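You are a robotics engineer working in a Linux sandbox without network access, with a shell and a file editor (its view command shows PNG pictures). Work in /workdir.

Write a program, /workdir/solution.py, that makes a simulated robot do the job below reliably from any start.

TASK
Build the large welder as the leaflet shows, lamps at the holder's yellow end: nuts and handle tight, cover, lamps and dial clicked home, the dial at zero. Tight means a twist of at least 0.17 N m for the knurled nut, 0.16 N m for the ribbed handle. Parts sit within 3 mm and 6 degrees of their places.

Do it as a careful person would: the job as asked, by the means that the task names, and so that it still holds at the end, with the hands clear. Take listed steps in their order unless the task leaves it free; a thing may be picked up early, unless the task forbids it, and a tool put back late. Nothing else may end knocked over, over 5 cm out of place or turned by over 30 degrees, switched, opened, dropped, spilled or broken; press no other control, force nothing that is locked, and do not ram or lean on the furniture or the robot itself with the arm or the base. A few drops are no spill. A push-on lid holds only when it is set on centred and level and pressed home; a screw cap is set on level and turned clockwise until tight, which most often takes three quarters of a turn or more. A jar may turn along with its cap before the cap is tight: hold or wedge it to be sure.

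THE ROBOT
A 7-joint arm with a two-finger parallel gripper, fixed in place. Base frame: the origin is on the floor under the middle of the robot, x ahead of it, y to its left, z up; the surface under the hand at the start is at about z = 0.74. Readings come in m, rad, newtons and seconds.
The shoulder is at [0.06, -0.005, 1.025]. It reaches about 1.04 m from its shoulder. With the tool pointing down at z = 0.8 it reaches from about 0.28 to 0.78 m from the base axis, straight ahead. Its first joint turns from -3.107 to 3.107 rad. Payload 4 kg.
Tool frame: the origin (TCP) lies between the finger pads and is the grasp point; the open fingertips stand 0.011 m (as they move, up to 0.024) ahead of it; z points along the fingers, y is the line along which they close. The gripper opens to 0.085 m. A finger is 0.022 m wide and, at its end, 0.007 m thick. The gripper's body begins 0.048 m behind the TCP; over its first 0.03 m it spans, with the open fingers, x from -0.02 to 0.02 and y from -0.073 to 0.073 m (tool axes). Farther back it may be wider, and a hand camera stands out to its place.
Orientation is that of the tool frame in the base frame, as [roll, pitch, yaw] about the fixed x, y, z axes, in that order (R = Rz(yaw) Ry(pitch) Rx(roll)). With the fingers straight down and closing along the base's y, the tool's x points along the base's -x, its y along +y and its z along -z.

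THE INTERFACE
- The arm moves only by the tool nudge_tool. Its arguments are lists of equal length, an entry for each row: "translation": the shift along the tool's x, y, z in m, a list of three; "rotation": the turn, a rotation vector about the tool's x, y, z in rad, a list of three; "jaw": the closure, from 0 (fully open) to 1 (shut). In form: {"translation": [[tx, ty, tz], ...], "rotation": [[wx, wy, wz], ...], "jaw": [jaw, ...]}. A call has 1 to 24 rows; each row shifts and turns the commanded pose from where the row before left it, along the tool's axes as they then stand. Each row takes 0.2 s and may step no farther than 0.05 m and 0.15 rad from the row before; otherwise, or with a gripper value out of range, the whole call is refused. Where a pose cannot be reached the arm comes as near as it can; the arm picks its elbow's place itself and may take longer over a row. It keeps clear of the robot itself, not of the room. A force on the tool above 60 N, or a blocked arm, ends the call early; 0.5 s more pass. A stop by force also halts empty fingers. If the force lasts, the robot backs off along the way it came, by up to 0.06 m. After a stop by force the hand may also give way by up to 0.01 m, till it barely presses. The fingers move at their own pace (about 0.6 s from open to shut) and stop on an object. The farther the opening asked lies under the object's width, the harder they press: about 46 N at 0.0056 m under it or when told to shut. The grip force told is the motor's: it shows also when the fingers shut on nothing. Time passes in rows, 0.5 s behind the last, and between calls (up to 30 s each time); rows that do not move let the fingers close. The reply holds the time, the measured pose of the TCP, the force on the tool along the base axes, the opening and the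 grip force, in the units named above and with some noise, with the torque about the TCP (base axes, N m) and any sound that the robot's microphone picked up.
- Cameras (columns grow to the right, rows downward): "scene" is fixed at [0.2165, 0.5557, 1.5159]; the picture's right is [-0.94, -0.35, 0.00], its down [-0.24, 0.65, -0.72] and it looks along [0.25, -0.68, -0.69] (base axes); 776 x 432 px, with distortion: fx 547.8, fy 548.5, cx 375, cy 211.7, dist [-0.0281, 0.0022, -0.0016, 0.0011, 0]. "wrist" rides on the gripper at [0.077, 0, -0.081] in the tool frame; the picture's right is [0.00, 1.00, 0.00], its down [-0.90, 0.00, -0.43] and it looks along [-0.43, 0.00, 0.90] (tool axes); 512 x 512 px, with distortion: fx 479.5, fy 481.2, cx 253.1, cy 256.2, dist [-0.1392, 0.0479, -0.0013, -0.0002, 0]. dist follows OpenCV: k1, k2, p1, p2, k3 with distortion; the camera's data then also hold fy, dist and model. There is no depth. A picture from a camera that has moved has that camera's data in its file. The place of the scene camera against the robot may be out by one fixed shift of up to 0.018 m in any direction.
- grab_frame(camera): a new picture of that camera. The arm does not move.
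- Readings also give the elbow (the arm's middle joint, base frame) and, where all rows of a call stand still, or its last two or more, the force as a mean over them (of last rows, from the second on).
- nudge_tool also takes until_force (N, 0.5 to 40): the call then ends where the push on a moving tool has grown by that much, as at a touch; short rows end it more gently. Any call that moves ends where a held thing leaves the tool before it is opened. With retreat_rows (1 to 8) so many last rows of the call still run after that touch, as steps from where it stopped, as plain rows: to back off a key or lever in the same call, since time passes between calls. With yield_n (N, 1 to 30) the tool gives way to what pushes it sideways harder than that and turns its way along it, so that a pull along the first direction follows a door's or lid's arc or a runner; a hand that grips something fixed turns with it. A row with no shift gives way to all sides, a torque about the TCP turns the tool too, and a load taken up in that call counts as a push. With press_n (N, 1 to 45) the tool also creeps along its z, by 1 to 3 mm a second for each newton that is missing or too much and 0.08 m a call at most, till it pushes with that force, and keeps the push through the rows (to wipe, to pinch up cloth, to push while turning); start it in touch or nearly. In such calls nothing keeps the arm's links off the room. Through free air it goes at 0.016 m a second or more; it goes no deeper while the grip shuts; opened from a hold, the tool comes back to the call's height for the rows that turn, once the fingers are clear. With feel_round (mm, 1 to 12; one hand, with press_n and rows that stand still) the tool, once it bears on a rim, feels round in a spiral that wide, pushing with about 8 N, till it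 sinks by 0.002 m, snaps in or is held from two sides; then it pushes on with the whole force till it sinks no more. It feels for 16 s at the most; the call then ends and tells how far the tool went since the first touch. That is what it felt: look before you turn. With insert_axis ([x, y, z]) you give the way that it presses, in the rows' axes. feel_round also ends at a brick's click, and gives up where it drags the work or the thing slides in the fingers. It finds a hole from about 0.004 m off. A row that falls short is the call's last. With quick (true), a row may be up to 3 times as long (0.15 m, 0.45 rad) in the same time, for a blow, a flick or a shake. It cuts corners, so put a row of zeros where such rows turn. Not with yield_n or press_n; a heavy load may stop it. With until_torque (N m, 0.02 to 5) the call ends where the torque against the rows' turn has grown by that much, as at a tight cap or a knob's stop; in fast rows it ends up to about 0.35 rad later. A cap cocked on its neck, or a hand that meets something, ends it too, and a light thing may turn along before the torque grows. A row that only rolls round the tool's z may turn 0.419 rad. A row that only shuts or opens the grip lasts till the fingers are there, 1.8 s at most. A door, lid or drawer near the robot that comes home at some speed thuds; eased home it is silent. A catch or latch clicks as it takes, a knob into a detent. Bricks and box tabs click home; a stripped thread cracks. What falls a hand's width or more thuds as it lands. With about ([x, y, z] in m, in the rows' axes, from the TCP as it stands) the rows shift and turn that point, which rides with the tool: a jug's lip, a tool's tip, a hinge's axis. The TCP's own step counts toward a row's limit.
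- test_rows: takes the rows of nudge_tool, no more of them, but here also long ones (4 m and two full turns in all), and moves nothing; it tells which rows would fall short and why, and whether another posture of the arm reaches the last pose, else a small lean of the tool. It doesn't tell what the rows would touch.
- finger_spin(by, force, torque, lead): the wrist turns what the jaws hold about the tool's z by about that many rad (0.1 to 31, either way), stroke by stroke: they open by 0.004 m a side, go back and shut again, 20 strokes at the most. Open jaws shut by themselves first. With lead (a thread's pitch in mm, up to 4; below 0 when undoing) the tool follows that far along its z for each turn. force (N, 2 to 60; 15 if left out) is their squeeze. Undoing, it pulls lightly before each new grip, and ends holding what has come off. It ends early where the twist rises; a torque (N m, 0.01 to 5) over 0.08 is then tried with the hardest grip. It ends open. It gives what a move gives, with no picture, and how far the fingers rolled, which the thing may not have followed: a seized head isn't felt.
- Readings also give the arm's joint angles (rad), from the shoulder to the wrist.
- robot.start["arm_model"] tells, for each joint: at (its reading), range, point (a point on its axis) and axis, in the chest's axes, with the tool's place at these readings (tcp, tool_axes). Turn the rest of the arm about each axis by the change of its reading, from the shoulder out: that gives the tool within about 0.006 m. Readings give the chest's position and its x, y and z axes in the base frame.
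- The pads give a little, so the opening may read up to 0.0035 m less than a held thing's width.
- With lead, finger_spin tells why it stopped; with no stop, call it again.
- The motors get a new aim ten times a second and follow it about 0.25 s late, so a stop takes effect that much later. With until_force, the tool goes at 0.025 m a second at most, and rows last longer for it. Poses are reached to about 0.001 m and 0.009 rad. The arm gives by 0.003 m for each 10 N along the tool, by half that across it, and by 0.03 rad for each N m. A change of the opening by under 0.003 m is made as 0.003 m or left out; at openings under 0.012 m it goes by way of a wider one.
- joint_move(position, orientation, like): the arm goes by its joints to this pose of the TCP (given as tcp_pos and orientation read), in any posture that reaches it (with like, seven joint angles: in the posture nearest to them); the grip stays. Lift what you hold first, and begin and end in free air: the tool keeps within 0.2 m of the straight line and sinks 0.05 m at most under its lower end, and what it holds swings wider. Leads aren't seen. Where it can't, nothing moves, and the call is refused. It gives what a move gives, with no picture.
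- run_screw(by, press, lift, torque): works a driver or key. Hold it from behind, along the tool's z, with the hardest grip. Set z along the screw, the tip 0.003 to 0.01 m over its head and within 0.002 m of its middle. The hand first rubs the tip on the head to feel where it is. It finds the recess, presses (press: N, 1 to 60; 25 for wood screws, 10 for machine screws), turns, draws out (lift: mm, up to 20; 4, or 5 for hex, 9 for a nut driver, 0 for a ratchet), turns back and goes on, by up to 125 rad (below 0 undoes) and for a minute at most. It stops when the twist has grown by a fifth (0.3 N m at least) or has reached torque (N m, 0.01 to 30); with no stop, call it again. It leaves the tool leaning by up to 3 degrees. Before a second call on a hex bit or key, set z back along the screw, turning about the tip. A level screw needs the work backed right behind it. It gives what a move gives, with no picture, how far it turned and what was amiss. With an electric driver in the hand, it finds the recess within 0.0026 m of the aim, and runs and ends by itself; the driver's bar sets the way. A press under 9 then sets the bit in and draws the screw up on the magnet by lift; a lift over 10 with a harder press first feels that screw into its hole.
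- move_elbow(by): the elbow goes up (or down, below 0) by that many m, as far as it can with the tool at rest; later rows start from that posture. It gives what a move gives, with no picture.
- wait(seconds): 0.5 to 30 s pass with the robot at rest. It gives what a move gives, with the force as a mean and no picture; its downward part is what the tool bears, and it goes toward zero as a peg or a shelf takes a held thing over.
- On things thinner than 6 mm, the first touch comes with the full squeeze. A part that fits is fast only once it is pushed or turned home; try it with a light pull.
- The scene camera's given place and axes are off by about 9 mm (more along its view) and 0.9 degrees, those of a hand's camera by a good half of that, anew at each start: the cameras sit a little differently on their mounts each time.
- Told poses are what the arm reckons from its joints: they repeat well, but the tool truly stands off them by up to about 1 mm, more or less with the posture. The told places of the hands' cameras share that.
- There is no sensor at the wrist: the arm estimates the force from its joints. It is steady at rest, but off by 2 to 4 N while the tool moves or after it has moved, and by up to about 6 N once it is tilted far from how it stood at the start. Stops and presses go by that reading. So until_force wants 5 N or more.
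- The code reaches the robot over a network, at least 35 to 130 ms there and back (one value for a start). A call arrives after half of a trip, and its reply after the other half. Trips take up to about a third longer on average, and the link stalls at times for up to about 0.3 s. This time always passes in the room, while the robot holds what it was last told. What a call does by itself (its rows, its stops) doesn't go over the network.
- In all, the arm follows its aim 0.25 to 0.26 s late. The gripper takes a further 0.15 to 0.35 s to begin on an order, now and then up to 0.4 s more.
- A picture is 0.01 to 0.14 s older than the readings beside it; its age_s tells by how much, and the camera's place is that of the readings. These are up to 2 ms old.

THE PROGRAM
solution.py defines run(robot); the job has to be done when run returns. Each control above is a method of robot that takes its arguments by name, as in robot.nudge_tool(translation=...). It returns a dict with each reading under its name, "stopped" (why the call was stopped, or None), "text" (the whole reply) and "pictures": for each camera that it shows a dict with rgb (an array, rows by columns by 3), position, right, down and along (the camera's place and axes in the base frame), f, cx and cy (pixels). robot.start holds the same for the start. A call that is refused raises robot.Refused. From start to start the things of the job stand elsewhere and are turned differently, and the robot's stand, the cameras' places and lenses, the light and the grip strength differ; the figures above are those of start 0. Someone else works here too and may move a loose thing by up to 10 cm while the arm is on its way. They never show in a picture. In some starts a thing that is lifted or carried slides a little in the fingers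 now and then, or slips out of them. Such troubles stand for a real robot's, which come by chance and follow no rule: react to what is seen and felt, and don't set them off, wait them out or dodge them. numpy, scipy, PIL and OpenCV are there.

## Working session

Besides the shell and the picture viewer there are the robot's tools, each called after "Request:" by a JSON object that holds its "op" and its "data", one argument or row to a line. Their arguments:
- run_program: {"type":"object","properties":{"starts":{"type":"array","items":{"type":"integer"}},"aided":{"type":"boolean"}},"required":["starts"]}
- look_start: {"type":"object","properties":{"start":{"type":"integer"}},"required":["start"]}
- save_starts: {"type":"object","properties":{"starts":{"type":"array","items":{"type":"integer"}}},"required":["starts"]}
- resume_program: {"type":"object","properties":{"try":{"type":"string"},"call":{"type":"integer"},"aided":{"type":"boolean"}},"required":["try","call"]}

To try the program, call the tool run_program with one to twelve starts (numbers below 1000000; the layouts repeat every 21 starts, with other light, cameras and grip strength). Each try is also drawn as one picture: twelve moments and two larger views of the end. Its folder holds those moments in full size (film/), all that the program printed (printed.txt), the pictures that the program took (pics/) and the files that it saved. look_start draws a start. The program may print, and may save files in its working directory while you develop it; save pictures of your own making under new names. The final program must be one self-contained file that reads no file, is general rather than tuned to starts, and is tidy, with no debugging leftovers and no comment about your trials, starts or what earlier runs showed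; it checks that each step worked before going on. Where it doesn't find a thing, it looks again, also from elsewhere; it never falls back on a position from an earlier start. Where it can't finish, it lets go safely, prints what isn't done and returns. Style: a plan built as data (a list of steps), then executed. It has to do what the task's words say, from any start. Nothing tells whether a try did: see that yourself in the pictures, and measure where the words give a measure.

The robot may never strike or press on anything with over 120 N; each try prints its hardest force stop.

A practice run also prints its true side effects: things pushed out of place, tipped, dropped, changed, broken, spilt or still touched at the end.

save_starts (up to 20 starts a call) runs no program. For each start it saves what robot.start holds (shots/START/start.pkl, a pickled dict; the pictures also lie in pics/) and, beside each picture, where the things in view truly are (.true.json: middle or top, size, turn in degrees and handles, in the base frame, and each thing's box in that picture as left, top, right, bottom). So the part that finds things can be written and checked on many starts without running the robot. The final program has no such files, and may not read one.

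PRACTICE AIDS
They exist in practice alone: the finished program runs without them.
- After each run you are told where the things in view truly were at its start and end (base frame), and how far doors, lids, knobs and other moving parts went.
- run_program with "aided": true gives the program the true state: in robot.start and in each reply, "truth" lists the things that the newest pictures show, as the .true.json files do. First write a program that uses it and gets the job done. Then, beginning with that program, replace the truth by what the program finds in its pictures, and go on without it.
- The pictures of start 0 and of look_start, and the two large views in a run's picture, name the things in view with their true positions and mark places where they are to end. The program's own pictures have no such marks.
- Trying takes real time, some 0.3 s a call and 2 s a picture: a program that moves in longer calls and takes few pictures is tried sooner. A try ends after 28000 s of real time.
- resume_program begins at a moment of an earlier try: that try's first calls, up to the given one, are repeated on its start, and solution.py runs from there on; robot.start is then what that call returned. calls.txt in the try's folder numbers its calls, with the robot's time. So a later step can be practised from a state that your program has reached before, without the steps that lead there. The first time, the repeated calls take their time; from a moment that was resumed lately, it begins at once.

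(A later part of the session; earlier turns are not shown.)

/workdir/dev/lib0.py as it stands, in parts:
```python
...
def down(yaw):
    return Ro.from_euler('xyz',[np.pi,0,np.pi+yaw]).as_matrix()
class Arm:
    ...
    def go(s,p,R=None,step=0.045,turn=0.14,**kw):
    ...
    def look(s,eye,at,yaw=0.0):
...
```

View /workdir/view/l0.png

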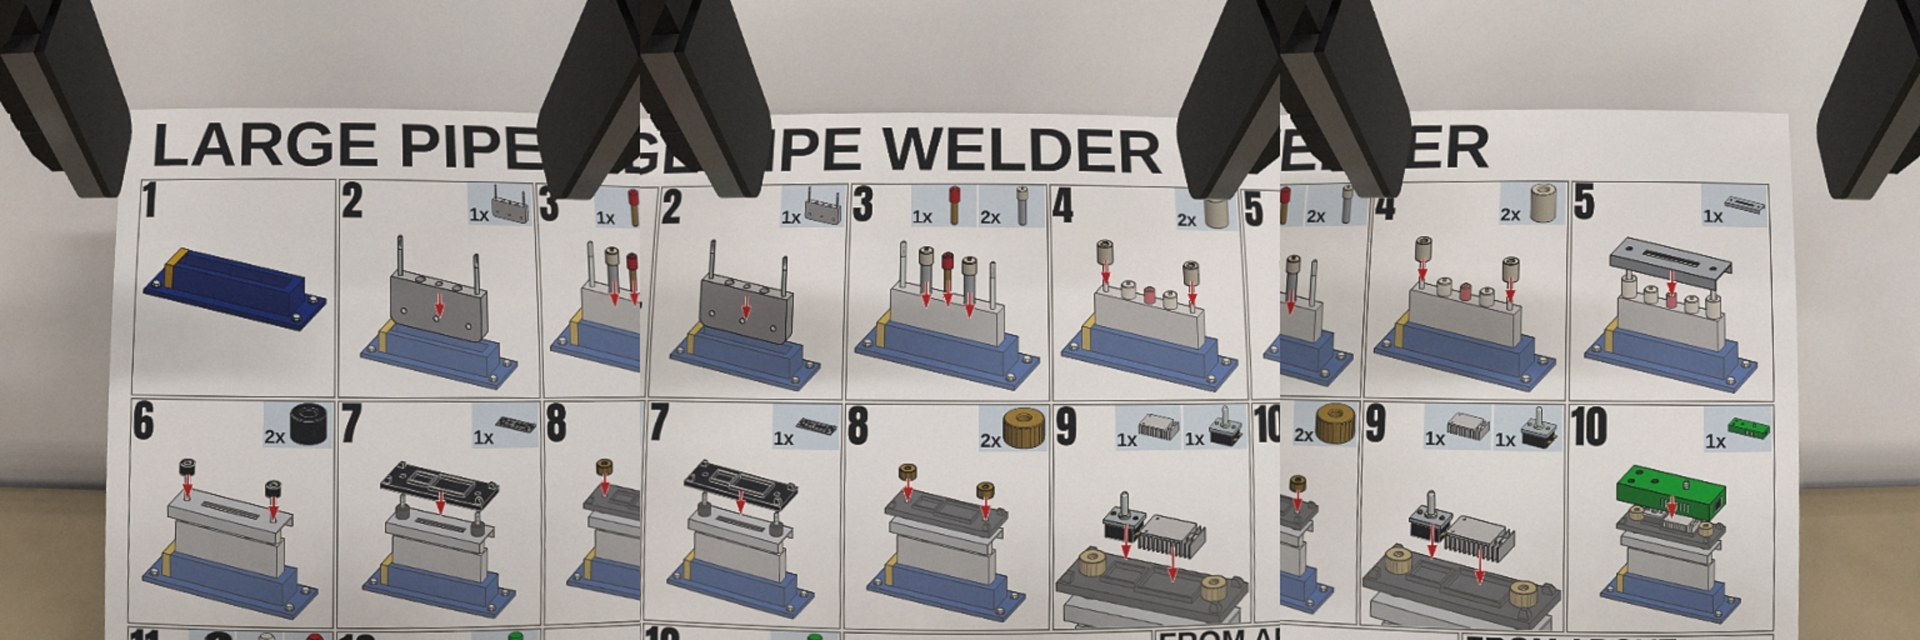

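View /workdir/view/l1.png

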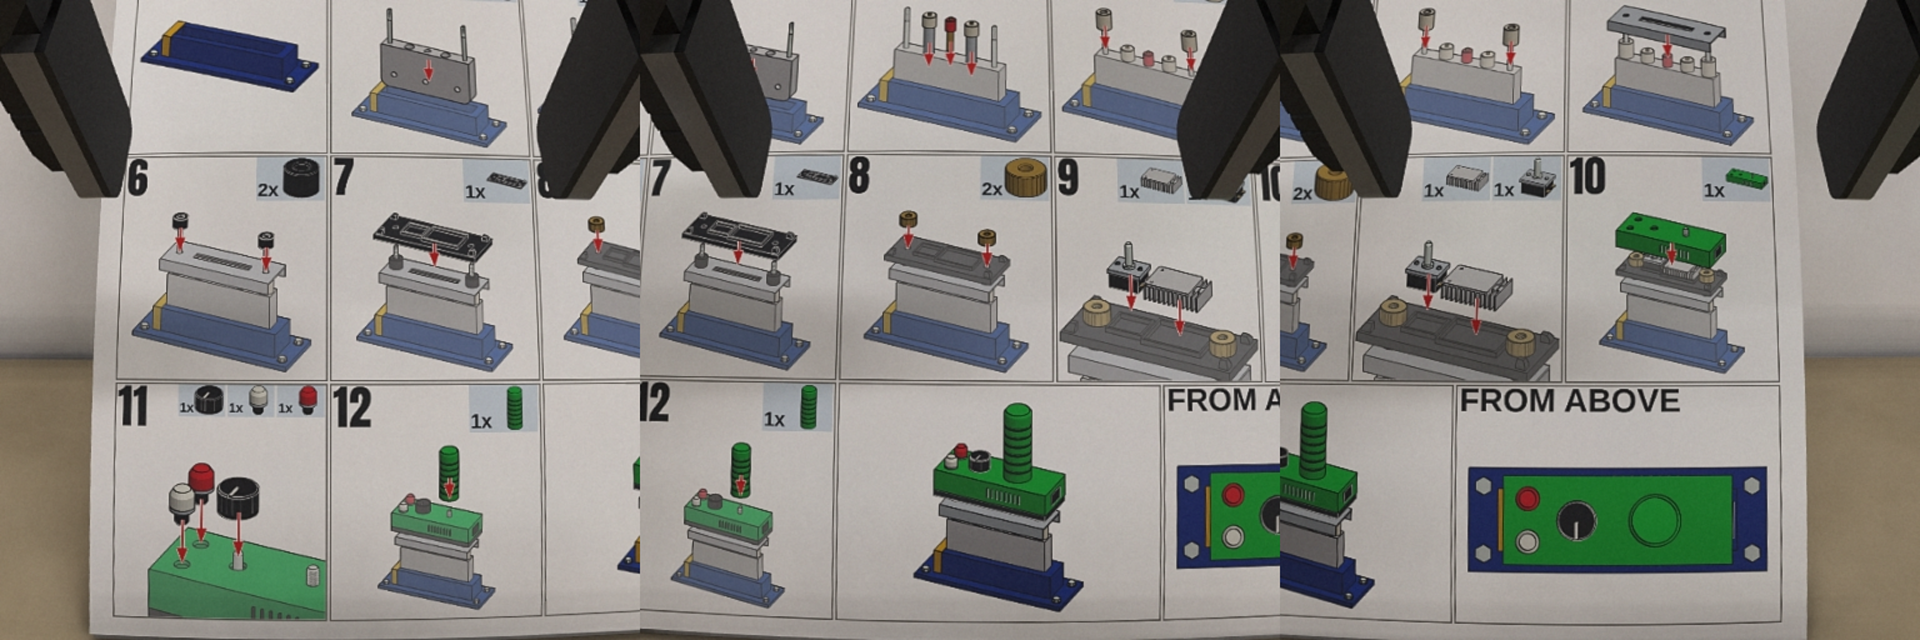

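View /workdir/view/l2.png

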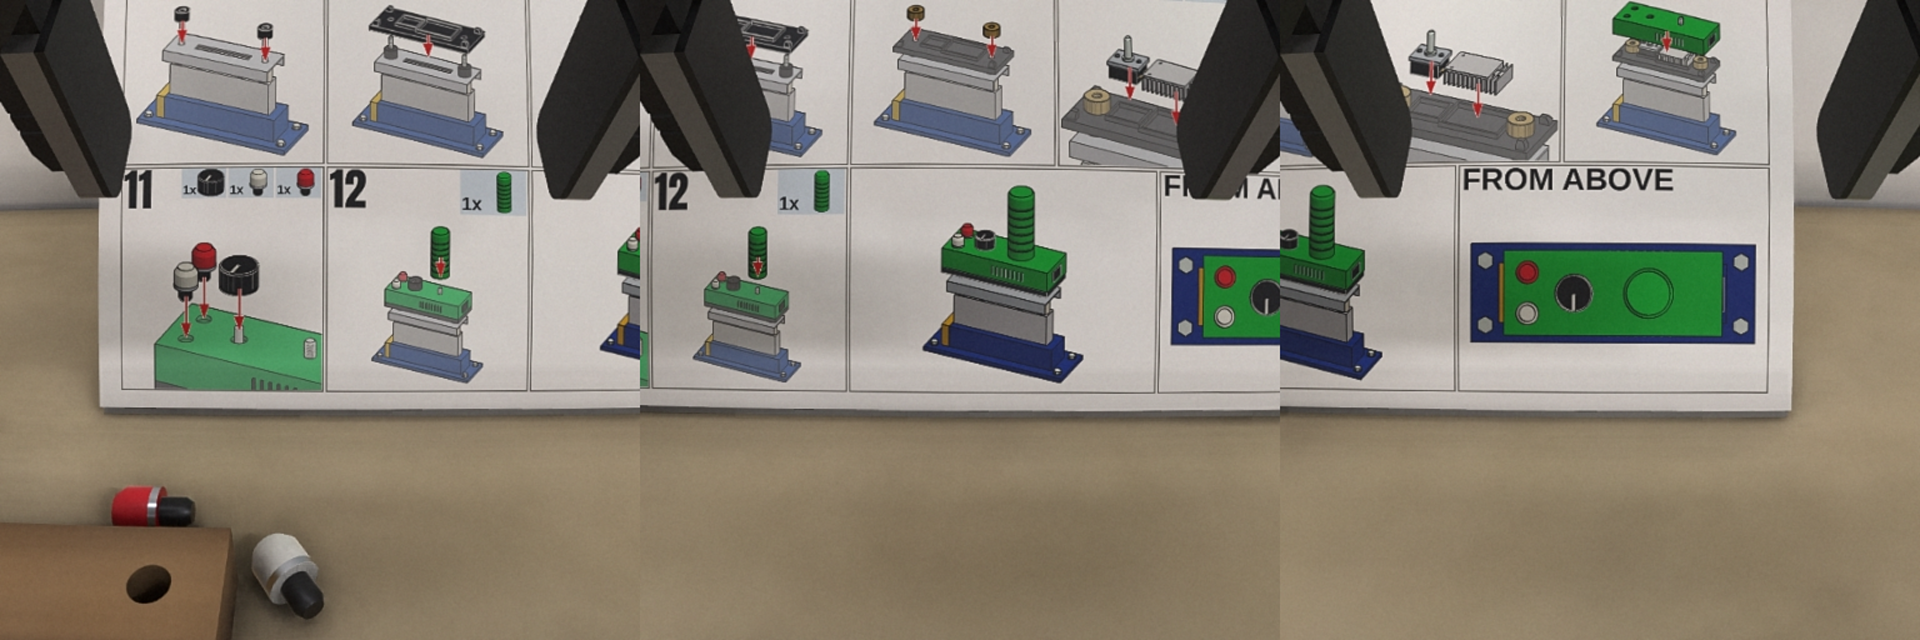

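```bash
cd /workdir
cd dev; cat > e2.py <<'E'
def run(robot):
    A=Arm(robot); log=[]
    def shot(name):
        A.last=robot.wait(seconds=0.5)
        g=robot.grab_frame(camera='wrist'); c=g['pictures']['wrist']
        log.append(dict(name=name,cam=c,p=A.p,R=A.R,truth=g.get('truth'),q=A.last['joint angles']))
        print(len(log)-1,name,A.last['joint angles'],A.last.get("joints allow a turn about the tool's z of"))
    def view(name,at,dist,tilt,yaw,zmin=0.83):
        d=np.array([np.cos(yaw)*np.sin(tilt),np.sin(yaw)*np.sin(tilt),-np.cos(tilt)])
        while True:
            p,R=A.look(np.array(at)-d*dist,at,yaw)
            if p[2]>=zmin: break
            dist+=0.005
        if np.linalg.norm(p[:2]-A.p[:2])>0.08 or True:
            h=max(0.92,p[2])
            if A.p[2]<0.91: A.go([A.p[0],A.p[1],0.92])
            A.go([p[0],p[1],h],R)
        A.go(p,R); shot(name)
    H=[0.60,-0.085,0.76]
    n=np.array([-0.91,0,0.41]); up=np.array([0.41,0,0.91]); c=np.array([0.853,-0.16,0.88])
    parts=[('holder',H,0.24,0.85),('plate',[0.661,0.096,0.82],0.22,0.9),('shield',[0.58,0.118,0.75],0.2,0.89),('flange',[0.44,-0.151,0.747],0.2,0.8),
      ('thermo',[0.528,-0.046,0.755],0.14,0.815),('cooler',[0.681,-0.11,0.748],0.14,0.81),('nut',[0.379,-0.398,0.746],0.14,0.79),('cover',[0.635,-0.304,0.77],0.2,0.82),
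      ('dial',[0.61,-0.43,0.75],0.14,0.81),('handle',[0.69,-0.50,0.755],0.17,0.81),('heater',[0.50,0.06,0.76],0.17,0.84),('lamps',[0.745,0.0,0.75],0.16,0.89)]
    for name,at,dist,zmin in parts:
        base=np.arctan2(at[1],at[0]-0.06)
        far=np.hypot(at[0]-.06,at[1])>0.66
        view(name,at,dist,0.0 if not far and at[0]<0.55 else 0.3 if not far else 0.6,base-0.7 ,zmin)
        view(name,at,dist,0.95,base-0.5,zmin)
        if not far: view(name,at,dist,0.7,base-1.9,zmin)
    pickle.dump(log,open('log.pkl','wb'))
E
cat lib0.py e2.py > ../solution.py
```

```text
(no output)
```

Request:
{"op": "run_program", "data": {
  "starts": [0],
  "aided": true
}}

```text
start 0: the program ran to its end; ended at 139 s after 147 calls; force stops 0; side effects: none; picture: runs/004_start0/film.png
truly, at the start (base frame, m): large heating plate middle [0.661, 0.096, 0.805], turned -91.0 degrees; cartridge heater middle [0.793, 0.116, 0.772], turned 81.0 degrees; cartridge heater middle [0.514, 0.049, 0.772], turned -26.0 degrees; temperature probe middle [0.663, 0.188, 0.764], turned 51.0 degrees; ceramic spacer middle [0.476, 0.096, 0.752], turned 14.0 degrees; short spacer middle [0.522, 0.139, 0.747], turned 10.0 degrees; ceramic spacer middle [0.635, 0.261, 0.752], turned 41.0 degrees; short spacer middle [0.504, -0.002, 0.747], turned -7.0 degrees; heat shield middle [0.58, 0.118, 0.747], turned -97.0 degrees; mounting flange middle [0.44, -0.151, 0.747], turned 150.0 degrees; long-spindle thermostat middle [0.528, -0.046, 0.759], turned 88.0 degrees; finned cooler middle [0.681, -0.11, 0.748], turned -125.0 degrees; knurled nut middle [0.379, -0.398, 0.746], turned 5.0 degrees; knurled nut middle [0.605, -0.497, 0.746], turned -157.0 degrees; large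 welder cover middle [0.635, -0.304, 0.76], turned -60.0 degrees; red panel lamp middle [0.762, 0.023, 0.748], turned -90.0 degrees
truly, at the end (base frame, m): large heating plate middle [0.661, 0.096, 0.805], turned -91.0 degrees; cartridge heater middle [0.793, 0.116, 0.772], turned 81.0 degrees; temperature probe middle [0.663, 0.188, 0.764], turned 51.0 degrees; short spacer middle [0.522, 0.139, 0.747], turned 10.0 degrees; ceramic spacer middle [0.635, 0.261, 0.752], turned 41.0 degrees; heat shield middle [0.58, 0.118, 0.747], turned -97.0 degrees; mounting flange middle [0.44, -0.151, 0.747], turned 150.0 degrees; finned cooler middle [0.681, -0.11, 0.748], turned -125.0 degrees; knurled nut middle [0.379, -0.398, 0.746], turned 5.0 degrees; knurled nut middle [0.605, -0.497, 0.746], turned -157.0 degrees; large welder cover middle [0.635, -0.304, 0.76], turned -60.0 degrees; red panel lamp middle [0.762, 0.023, 0.748], turned -90.0 degrees; white panel lamp middle [0.738, -0.021, 0.748], turned -147.0 degrees; heat dial middle [0.568, -0.381, 0.748], turned -89.0 degrees; ribbed handle middle [0.709, -0.502, 0.757], turned -27.0 degrees; leaflet middle [0.91, -0.154, 0.873], turned -91.0 degrees
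l [0.328, 1.487, 2.049, 1.541, -1.55, 1.597, -3.067] None
go [ 0.5991 -0.4046  0.92  ] err [1.  0.5 0.4] [-0.0021 -0.0024 -0.0008] t 104.9 F [-2.1, -0.2, 0.2]
go [ 0.5991 -0.4046  0.8124] err [-0.4 -0.9 -0.2] [-0.0011  0.0006 -0.0008] t 106.8 F [-1.9, 0.2, 0.0]
25 dial [0.094, 1.641, 1.902, 1.491, -1.773, 1.4, -2.944] None
go [ 0.5988 -0.4053  0.92  ] err [ 0.2  0.4 -0.5] [0. 0. 0.] t 109.8 F [-2.4, 0.2, -0.8]
go [ 0.6885 -0.4928  0.92  ] err [-76.7  74.3   0.1] [-0.0552 -0.3005 -0.1699] t 110.6 F [-1.8, 0.2, 0.1]
go [ 0.6885 -0.4928  0.8272] err [-75.9  74.6  91. ] [-0.0566 -0.2933 -0.1703] t 111.6 F [-1.8, 0.7, 0.2]
26 handle [0.014, 1.381, 1.868, 1.244, -1.517, 1.461, -3.063] None
go [ 0.6777 -0.4708  0.92  ] err [-58.4  47.   -2.1] [-0.0009  0.0466  0.0052] t 113.5 F [-2.0, 0.3, 0.6]
go [ 0.6777 -0.4708  0.8203] err [-55.6  44.9  92.9] [0.0011 0.0446 0.0051] t 114.2 F [-2.2, 0.0, 0.2]
27 handle [0.003, 1.37, 1.822, 1.216, -1.501, 1.414, -3.065] None
go [0.5293 0.0414 0.92  ] err [-0.4 -0.8 -1.2] [-0.0031 -0.0064 -0.0053] t 118.8 F [1.0, -0.4, 0.8]
go [0.5293 0.0414 0.8438] err [-0.8  1.   1.6] [0.0023 0.0006 0.0028] t 120.5 F [1.2, -0.2, -0.2]
28 heater [0.492, 1.178, 1.281, 1.319, -1.037, 1.85, -2.972] None
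go [0.5285 0.0423 0.92  ] err [ 0.  -0.1 -1.4] [0. 0. 0.] t 123.3 F [0.7, -0.3, 0.3]
go [0.4476 0.08   0.92  ] err [-0.1 -0.7  0.4] [-0.0025 -0.0034 -0.0016] t 125.3 F [-0.5, 0.3, 0.0]
go [0.4476 0.08   0.8428] err [ 0.2  0.4 -0.7] [ 0.0047 -0.0004 -0.0016] t 126.2 F [-1.3, -0.6, 0.9]
29 heater [1.422, 1.161, 1.695, 2.393, -1.534, 0.951, -2.41] None
go [0.4478 0.0805 0.92  ] err [-0.1 -0.2  0.2] [-0.0022  0.      0.    ] t 128.3 F [-0.8, 0.4, 0.1]
go [0.5047 0.0838 0.92  ] err [-35.5  -2.7   1.1] [-0.3111 -0.1217 -0.7934] t 131.3 F [-0.7, 0.2, 0.9]
go [0.5047 0.0838 0.8426] err [-35.   -3.9  77.6] [-0.3111 -0.1217 -0.7934] t 132.0 F [-0.6, 0.6, 0.6]
30 heater [1.037, 1.7, 2.491, 2.012, -1.332, 2.049, -3.056] None
go [0.7027 0.0357 0.92  ] err [-195.6   35.2    0.9] [ 0.0117 -0.2084  0.1854] t 134.1 F [-1.4, 0.6, 0.2]
go [0.7027 0.0357 0.8924] err [-186.1   33.7   26.9] [ 0.0107 -0.1977  0.1669] t 134.8 F [-2.5, -0.5, 0.4]
31 lamps [0.939, 1.656, 2.407, 1.885, -1.44, 2.044, -3.063] None
go [0.6244 0.0659 0.92  ] err [ 0.2  0.3 -0.4] [ 0.0035  0.0086 -0.0056] t 137.2 F [-0.9, -0.4, -0.2]
go [0.6244 0.0659 0.8909] err [ 0.4 -0.4  0.2] [-0.0009 -0.0114  0.0049] t 138.0 F [0.1, 0.5, 0.8]
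32 lamps [0.979, 1.602, 2.112, 1.798, -1.637, 1.614, -2.857] None
```

```bash
cd /workdir/runs/004_start0; grep -v '^go' printed.txt | cut -c1-110; python3 -c "
import cv2, numpy as np, pickle
L=pickle.load(open('log.pkl','rb'))
ims=[l['cam']['rgb'][:,:,::-1] for l in L]
def sheet(idx,name):
    r=[np.hstack([cv2.putText(ims[i].copy(),str(i),(5,20),0,0.7,(255,0,255),2) for i in idx[k:k+3]]) for k in range(0,len(idx),3)]
    cv2.imwrite('/workdir/view/'+name,np.vstack(r))
sheet([0,1,2,3,4,5,6,7,9],'a.png')
sheet([12,13,14,15,16,17,18,19,21],'b.png')
sheet([22,23,24,25,26,27,28,29,32],'c.png')
"
```

```text
0 holder [0.37, 1.26, 1.688, 1.265, -1.293, 1.915, -3.053] None
1 holder [1.002, 1.443, 1.929, 2.14, -1.518, 1.363, -2.602] None
2 holder [0.805, 1.627, 2.304, 1.868, -1.468, 1.841, -3.06] None
3 plate [0.744, 1.541, 2.244, 1.644, -1.496, 1.96, -3.058] None
4 plate [1.105, 1.541, 2.136, 1.854, -1.585, 1.641, -2.74] None
5 plate [1.075, 1.538, 2.135, 1.712, -1.517, 1.662, -3.058] None
6 shield [0.784, 1.213, 1.616, 1.333, -1.211, 1.834, -3.032] None
7 shield [1.548, 1.365, 2.011, 2.244, -1.377, 1.33, -2.621] None
8 shield [1.178, 1.731, 2.494, 1.944, -1.452, 2.049, -3.06] None
9 flange [0.037, 1.178, 1.349, 1.48, -1.035, 1.822, -2.85] None
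10 flange [0.948, 1.243, 1.761, 2.51, -1.588, 1.04, -2.327] None
11 flange [0.565, 1.695, 2.513, 2.077, -1.237, 2.049, -3.058] None
12 thermo [0.216, 1.246, 1.264, 1.211, -1.103, 1.855, -3.03] None
13 thermo [1.044, 1.269, 1.623, 2.271, -1.635, 1.023, -2.405] None
14 thermo [0.731, 1.71, 2.475, 1.941, -1.447, 2.049, -3.058] None
15 cooler [0.607, 1.532, 2.21, 1.67, -1.489, 1.963, -3.058] None
16 cooler [0.675, 1.719, 1.979, 1.754, -1.822, 1.517, -2.822] None
17 cooler [0.628, 1.517, 2.098, 1.559, -1.576, 1.627, -3.06] None
18 nut [-0.585, 1.41, 1.546, 1.061, -1.393, 2.051, -3.06] None
19 nut [0.138, 1.449, 1.646, 2.114, -1.723, 1.155, -2.494] None
20 nut [-0.042, 1.616, 2.293, 1.84, -1.492, 1.841, -3.06] None
21 cover [-0.005, 1.555, 2.201, 1.747, -1.47, 1.829, -3.06] None
22 cover [0.379, 1.641, 2.028, 1.731, -1.737, 1.56, -2.826] None
23 cover [0.347, 1.517, 2.098, 1.573, -1.576, 1.621, -3.06] None
24 dial [0.328, 1.487, 2.049, 1.541, -1.55, 1.597, -3.067] None
25 dial [0.094, 1.641, 1.902, 1.491, -1.773, 1.4, -2.944] None
26 handle [0.014, 1.381, 1.868, 1.244, -1.517, 1.461, -3.063] None
27 handle [0.003, 1.37, 1.822, 1.216, -1.501, 1.414, -3.065] None
28 heater [0.492, 1.178, 1.281, 1.319, -1.037, 1.85, -2.972] None
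29 heater [1.422, 1.161, 1.695, 2.393, -1.534, 0.951, -2.41] None
30 heater [1.037, 1.7, 2.491, 2.012, -1.332, 2.049, -3.056] None
31 lamps [0.939, 1.656, 2.407, 1.885, -1.44, 2.044, -3.063] None
32 lamps [0.979, 1.602, 2.112, 1.798, -1.637, 1.614, -2.857] None
```

View /workdir/view/a.png

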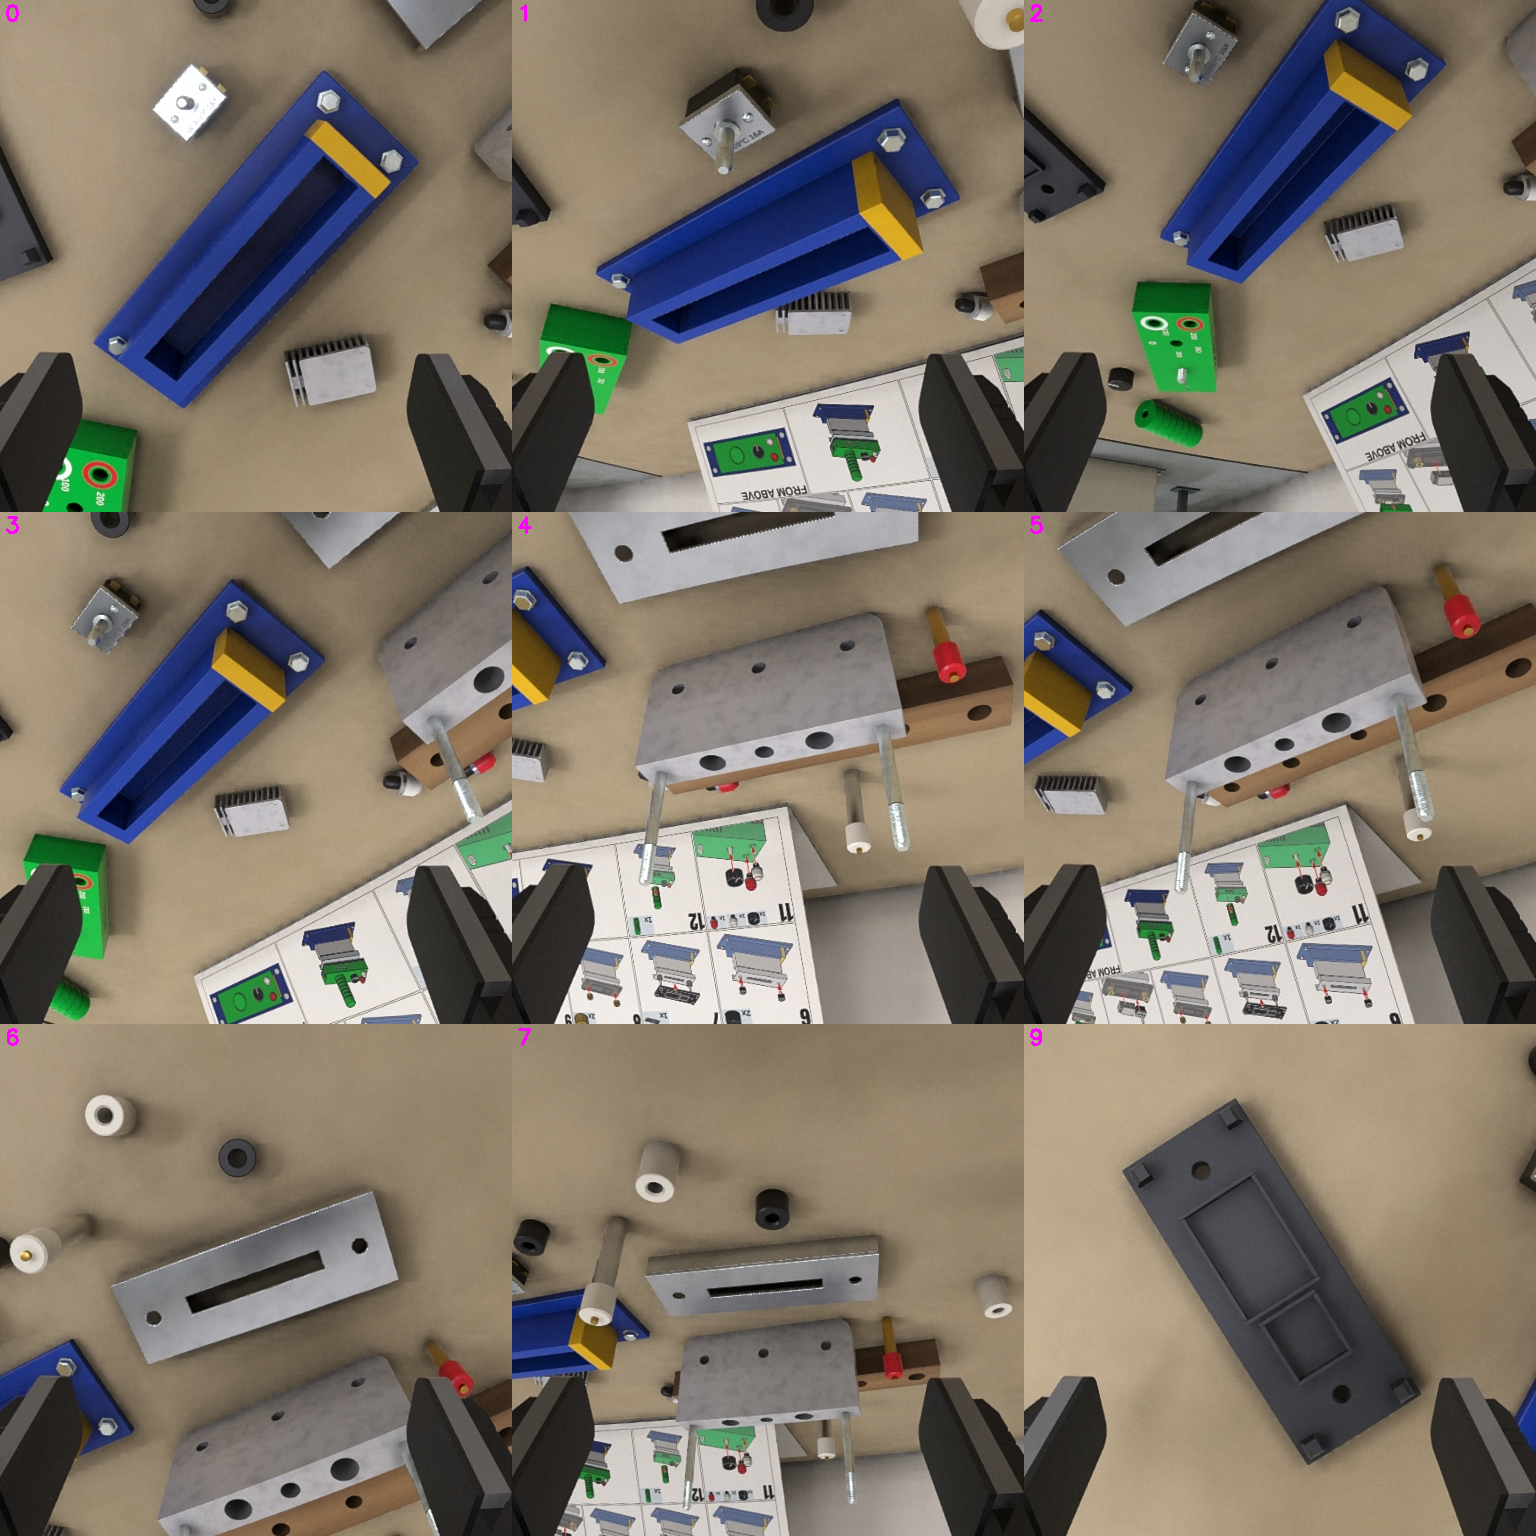

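View /workdir/view/b.png

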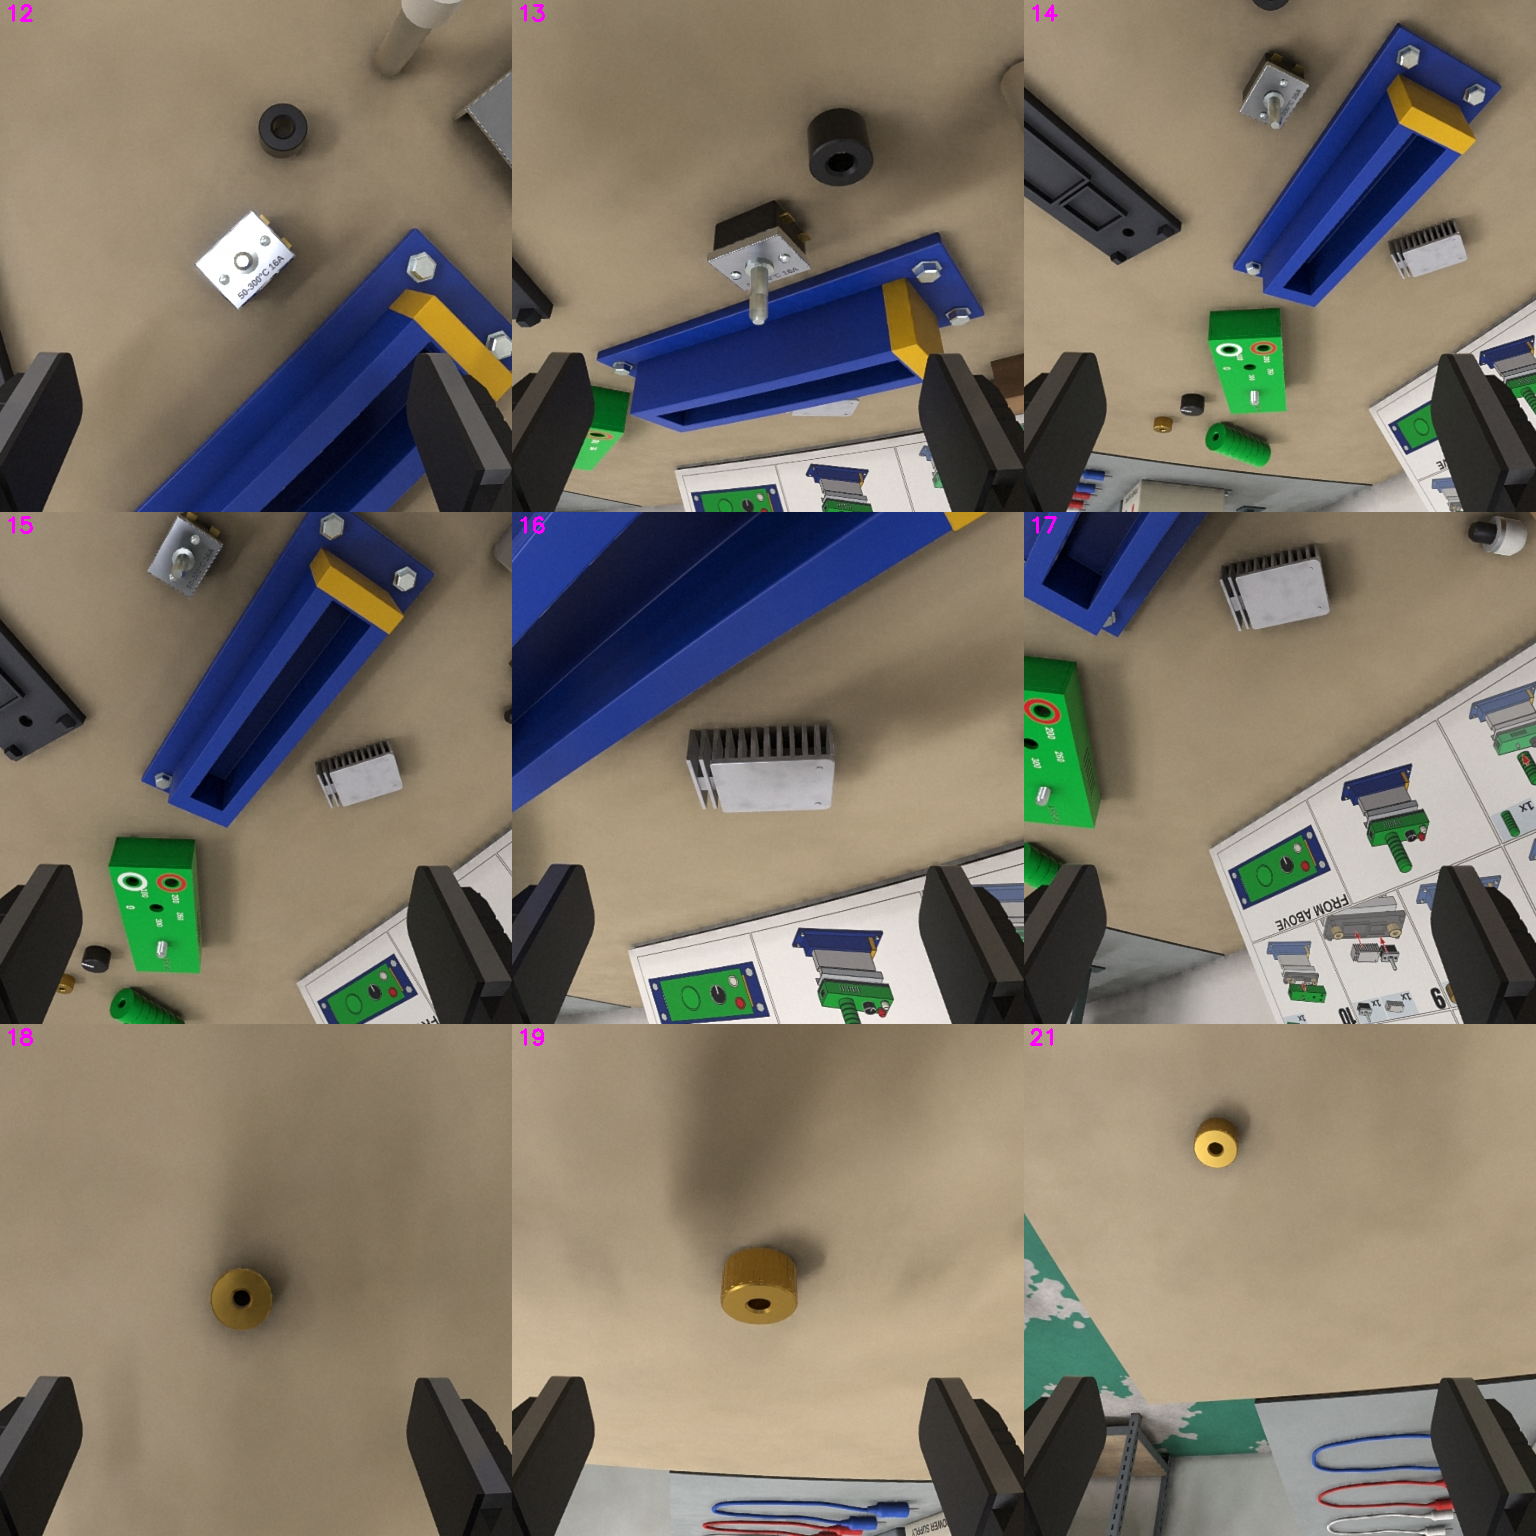

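View /workdir/view/c.png

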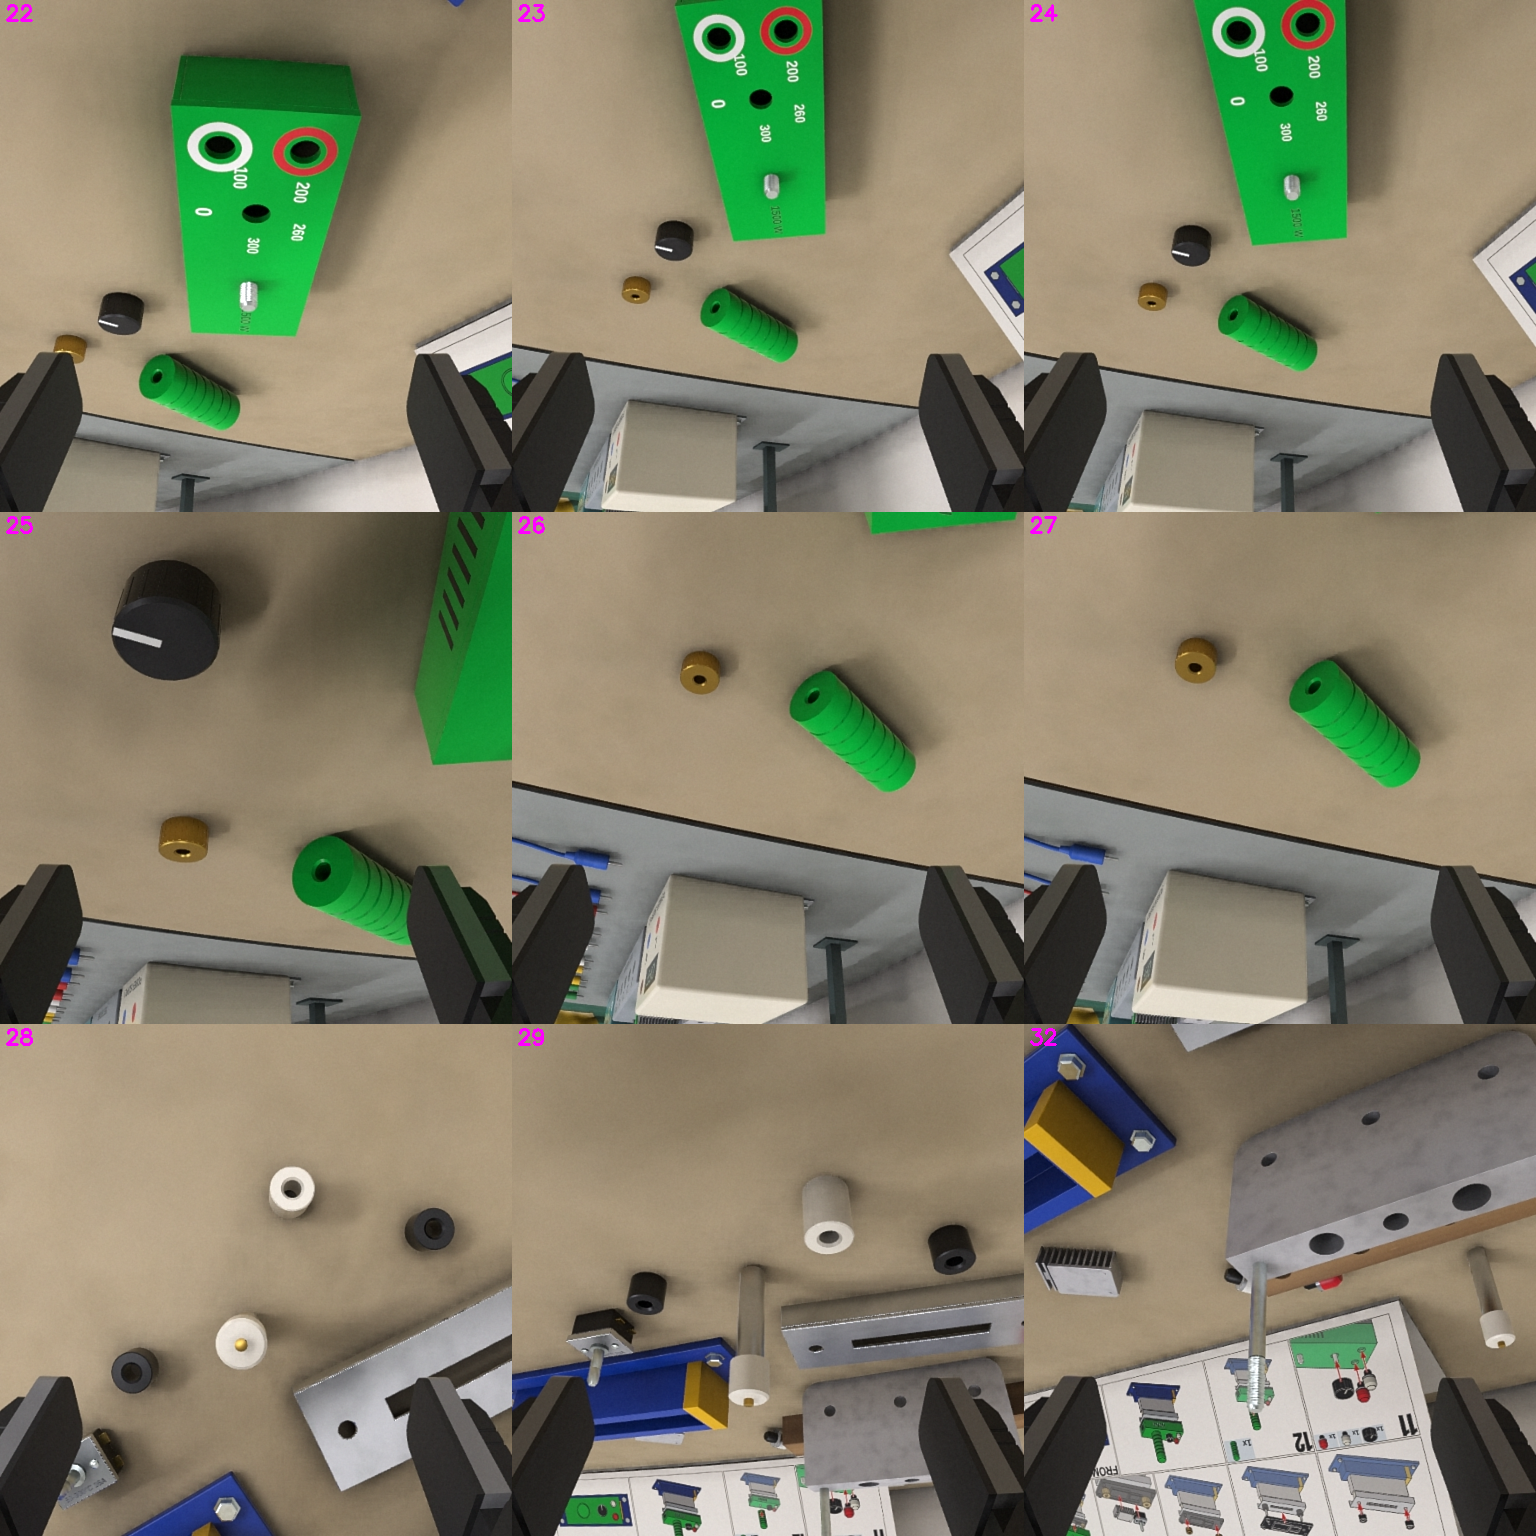

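```bash
cd /workdir/dev; cat >> lib0.py <<'E'
def Rz(a): return Ro.from_rotvec([0,0,a]).as_matrix()
def Ry(a): return Ro.from_rotvec([0,a,0]).as_matrix()
SH=np.array([0.06,0,1.025]); L1,L2,L3=0.4208,0.3143,0.3095
def ik(p,R):
    w=np.array(p)-R[:,2]*L3-SH; d=np.linalg.norm(w)
    c=(d*d-L1*L1-L2*L2)/(2*L1*L2)
    if abs(c)>0.999: return None
    q4=np.arccos(c); q1=np.arctan2(w[1],w[0])
    q2=np.arctan2(np.hypot(w[0],w[1]),w[2])-np.arctan2(L2*np.sin(q4),L1+L2*c)
    M=(Rz(q1)@Ry(q2+q4)).T@R@Rz(np.pi)
    q6=np.arccos(np.clip(M[2,2],-1,1)); q5=-np.arctan2(M[1,2],M[0,2]); q7=-np.arctan2(M[2,1],-M[2,0])
    return np.array([q1,q2,0,q4,q5,q6,q7])
def jm(s,p,R):
    q=ik(p,R)
    s.last=s.r.joint_move(position=[float(v) for v in p],orientation=Ro.from_matrix(R).as_euler('xyz').tolist(),like=np.clip(q,-3,3).tolist())
    e=s.p-p; a=Ro.from_matrix(R.T@s.R).as_rotvec()
    print('jm',np.round(p,4),'err',np.round(e*1000,1),np.round(a,4),'t',s.last['t'],'F',s.last['wrist_force'],'q',s.last['joint angles'],'want',np.round(q,2))
Arm.jm=jm
E
cat > e3.py <<'E'
def run(robot):
    A=Arm(robot); log=[]
    def shot(name,cam='wrist'):
        g=robot.grab_frame(camera=cam); c=g['pictures'][cam]
        log.append(dict(name=name,cam=c,p=A.p,R=A.R,truth=g.get('truth'),q=A.last['joint angles'],w=A.last['gripper_width']))
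    def nd(t,w=(0,0,0),n=1,**kw):
        A.last=robot.nudge_tool(translation=[list(t)]*n,rotation=[list(w)]*n,jaw=[A.jaw]*n,**kw)
        print('nd',t,w,n,'->',A.last['t'],A.last['tcp_pos'],A.last['orientation'],A.last['wrist_force'],A.last['gripper_width'],A.last['gripper_force'])
    def wt():
        A.last=robot.wait(seconds=0.5); print('wait',A.last['t'],A.last['tcp_pos'],A.last['orientation'],A.last['wrist_force'])
    A.jm(np.array([0.55,-0.1,0.95]),down(np.pi/2)); print(A.last['text'])
    wt(); wt(); nd((0,0,0)); nd((0,0,0))
    for k in range(3): nd((0.0003,0,0))
    for k in range(3): nd((-0.0003,0,0))
    for k in range(3): nd((0,0.0003,0))
    for k in range(3): nd((0,-0.0003,0))
    for k in range(3): nd((0,0,0.0003))
    for k in range(3): nd((0,0,-0.0003))
    nd((0.04,0,0),n=3); wt(); nd((-0.04,0,0),n=3); wt(); nd((0,0.04,0),n=3); wt(); nd((0,-0.04,0),n=3); wt()
    nd((0,0,0.01),n=3); wt(); nd((0,0,-0.01),n=3); wt()
    nd((0,0,0),(0,0,0.4),n=3); wt(); nd((0,0,0),(0,0,-0.4),n=3); wt()
    A.jm(np.array([0.45,-0.28,0.95]),down(np.pi/2)); wt()
    for j in (0,0.2,0.4,0.6,0.7,0.8,0.9,1.0):
        A.jaw=j; nd((0,0,0)); shot('jaw%.1f'%j)
    # gripper portrait
    sc=robot.start['pictures']['scene']; c=sc['position']+sc['along']*0.40+sc['down']*0.06
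    z=sc['down']; 
    for k,(x,j) in enumerate([(sc['along'],0),(sc['along'],0.7),(sc['right'],0)]):
        R=Ro.from_matrix(np.array([x,np.cross(z,x),z]).T).as_matrix()
        z2=np.array([0,0,-1.0]); x2=np.array([x[0],x[1],0]); x2/=np.linalg.norm(x2)
        R=np.array([x2,np.cross(z2,x2),z2]).T
        try:
            A.jm(c+np.array([0.05,-0.05,-0.06]),R); A.jaw=j; nd((0,0,0)); shot('portrait','scene')
        except Exception as e: print(e)
    A.jm(np.array([0.55,-0.1,1.0]),down(np.pi/2))
    n=np.array([-0.91,0,0.41]); up=np.array([0.41,0,0.91]); c=np.array([0.853,-0.16,0.88])
    A.jaw=0; nd((0,0,0))
    for v,y in ((-0.02,-0.075),(0.075,-0.155),(-0.02,0.075),(0.075,0.075)):
        at=c+up*v+np.array([0,y,0]); eye=at+n*0.145
        d=(at-eye)/0.145; r=up; dn=np.cross(d,r); C=np.array([r,dn,d]).T
        Ct=np.array([[0,1,0],[-0.903,0,-0.43],[-0.43,0,0.903]]).T
        R=Ro.from_matrix(C@Ct.T).as_matrix(); p=eye-R@np.array([0.077,0,-0.081])
        try:
            A.jm(p+n*0.08,R); A.go(p,R); shot('leaf'); A.go(p+n*0.08,R)
        except Exception as e: print(e)
    pickle.dump(log,open('log.pkl','wb'))
E
cat lib0.py e3.py > ../solution.py; python3 - <<'E'
exec(open('/workdir/dev/lib0.py').read())
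print(ik([0.2216,-0.3803,1.0053],down(0)), ik([0.55,-0.1,0.95],down(np.pi/2)))
E
```

```text
[-1.16898693e+00  2.89473464e-01  0.00000000e+00  1.65076528e+00
 -5.13592806e-17  1.20135391e+00 -1.97260572e+00] [-2.01317108e-01  5.31246389e-01  0.00000000e+00  1.46005414e+00
  2.68249410e-17  1.15029213e+00 -1.36947922e+00]
```

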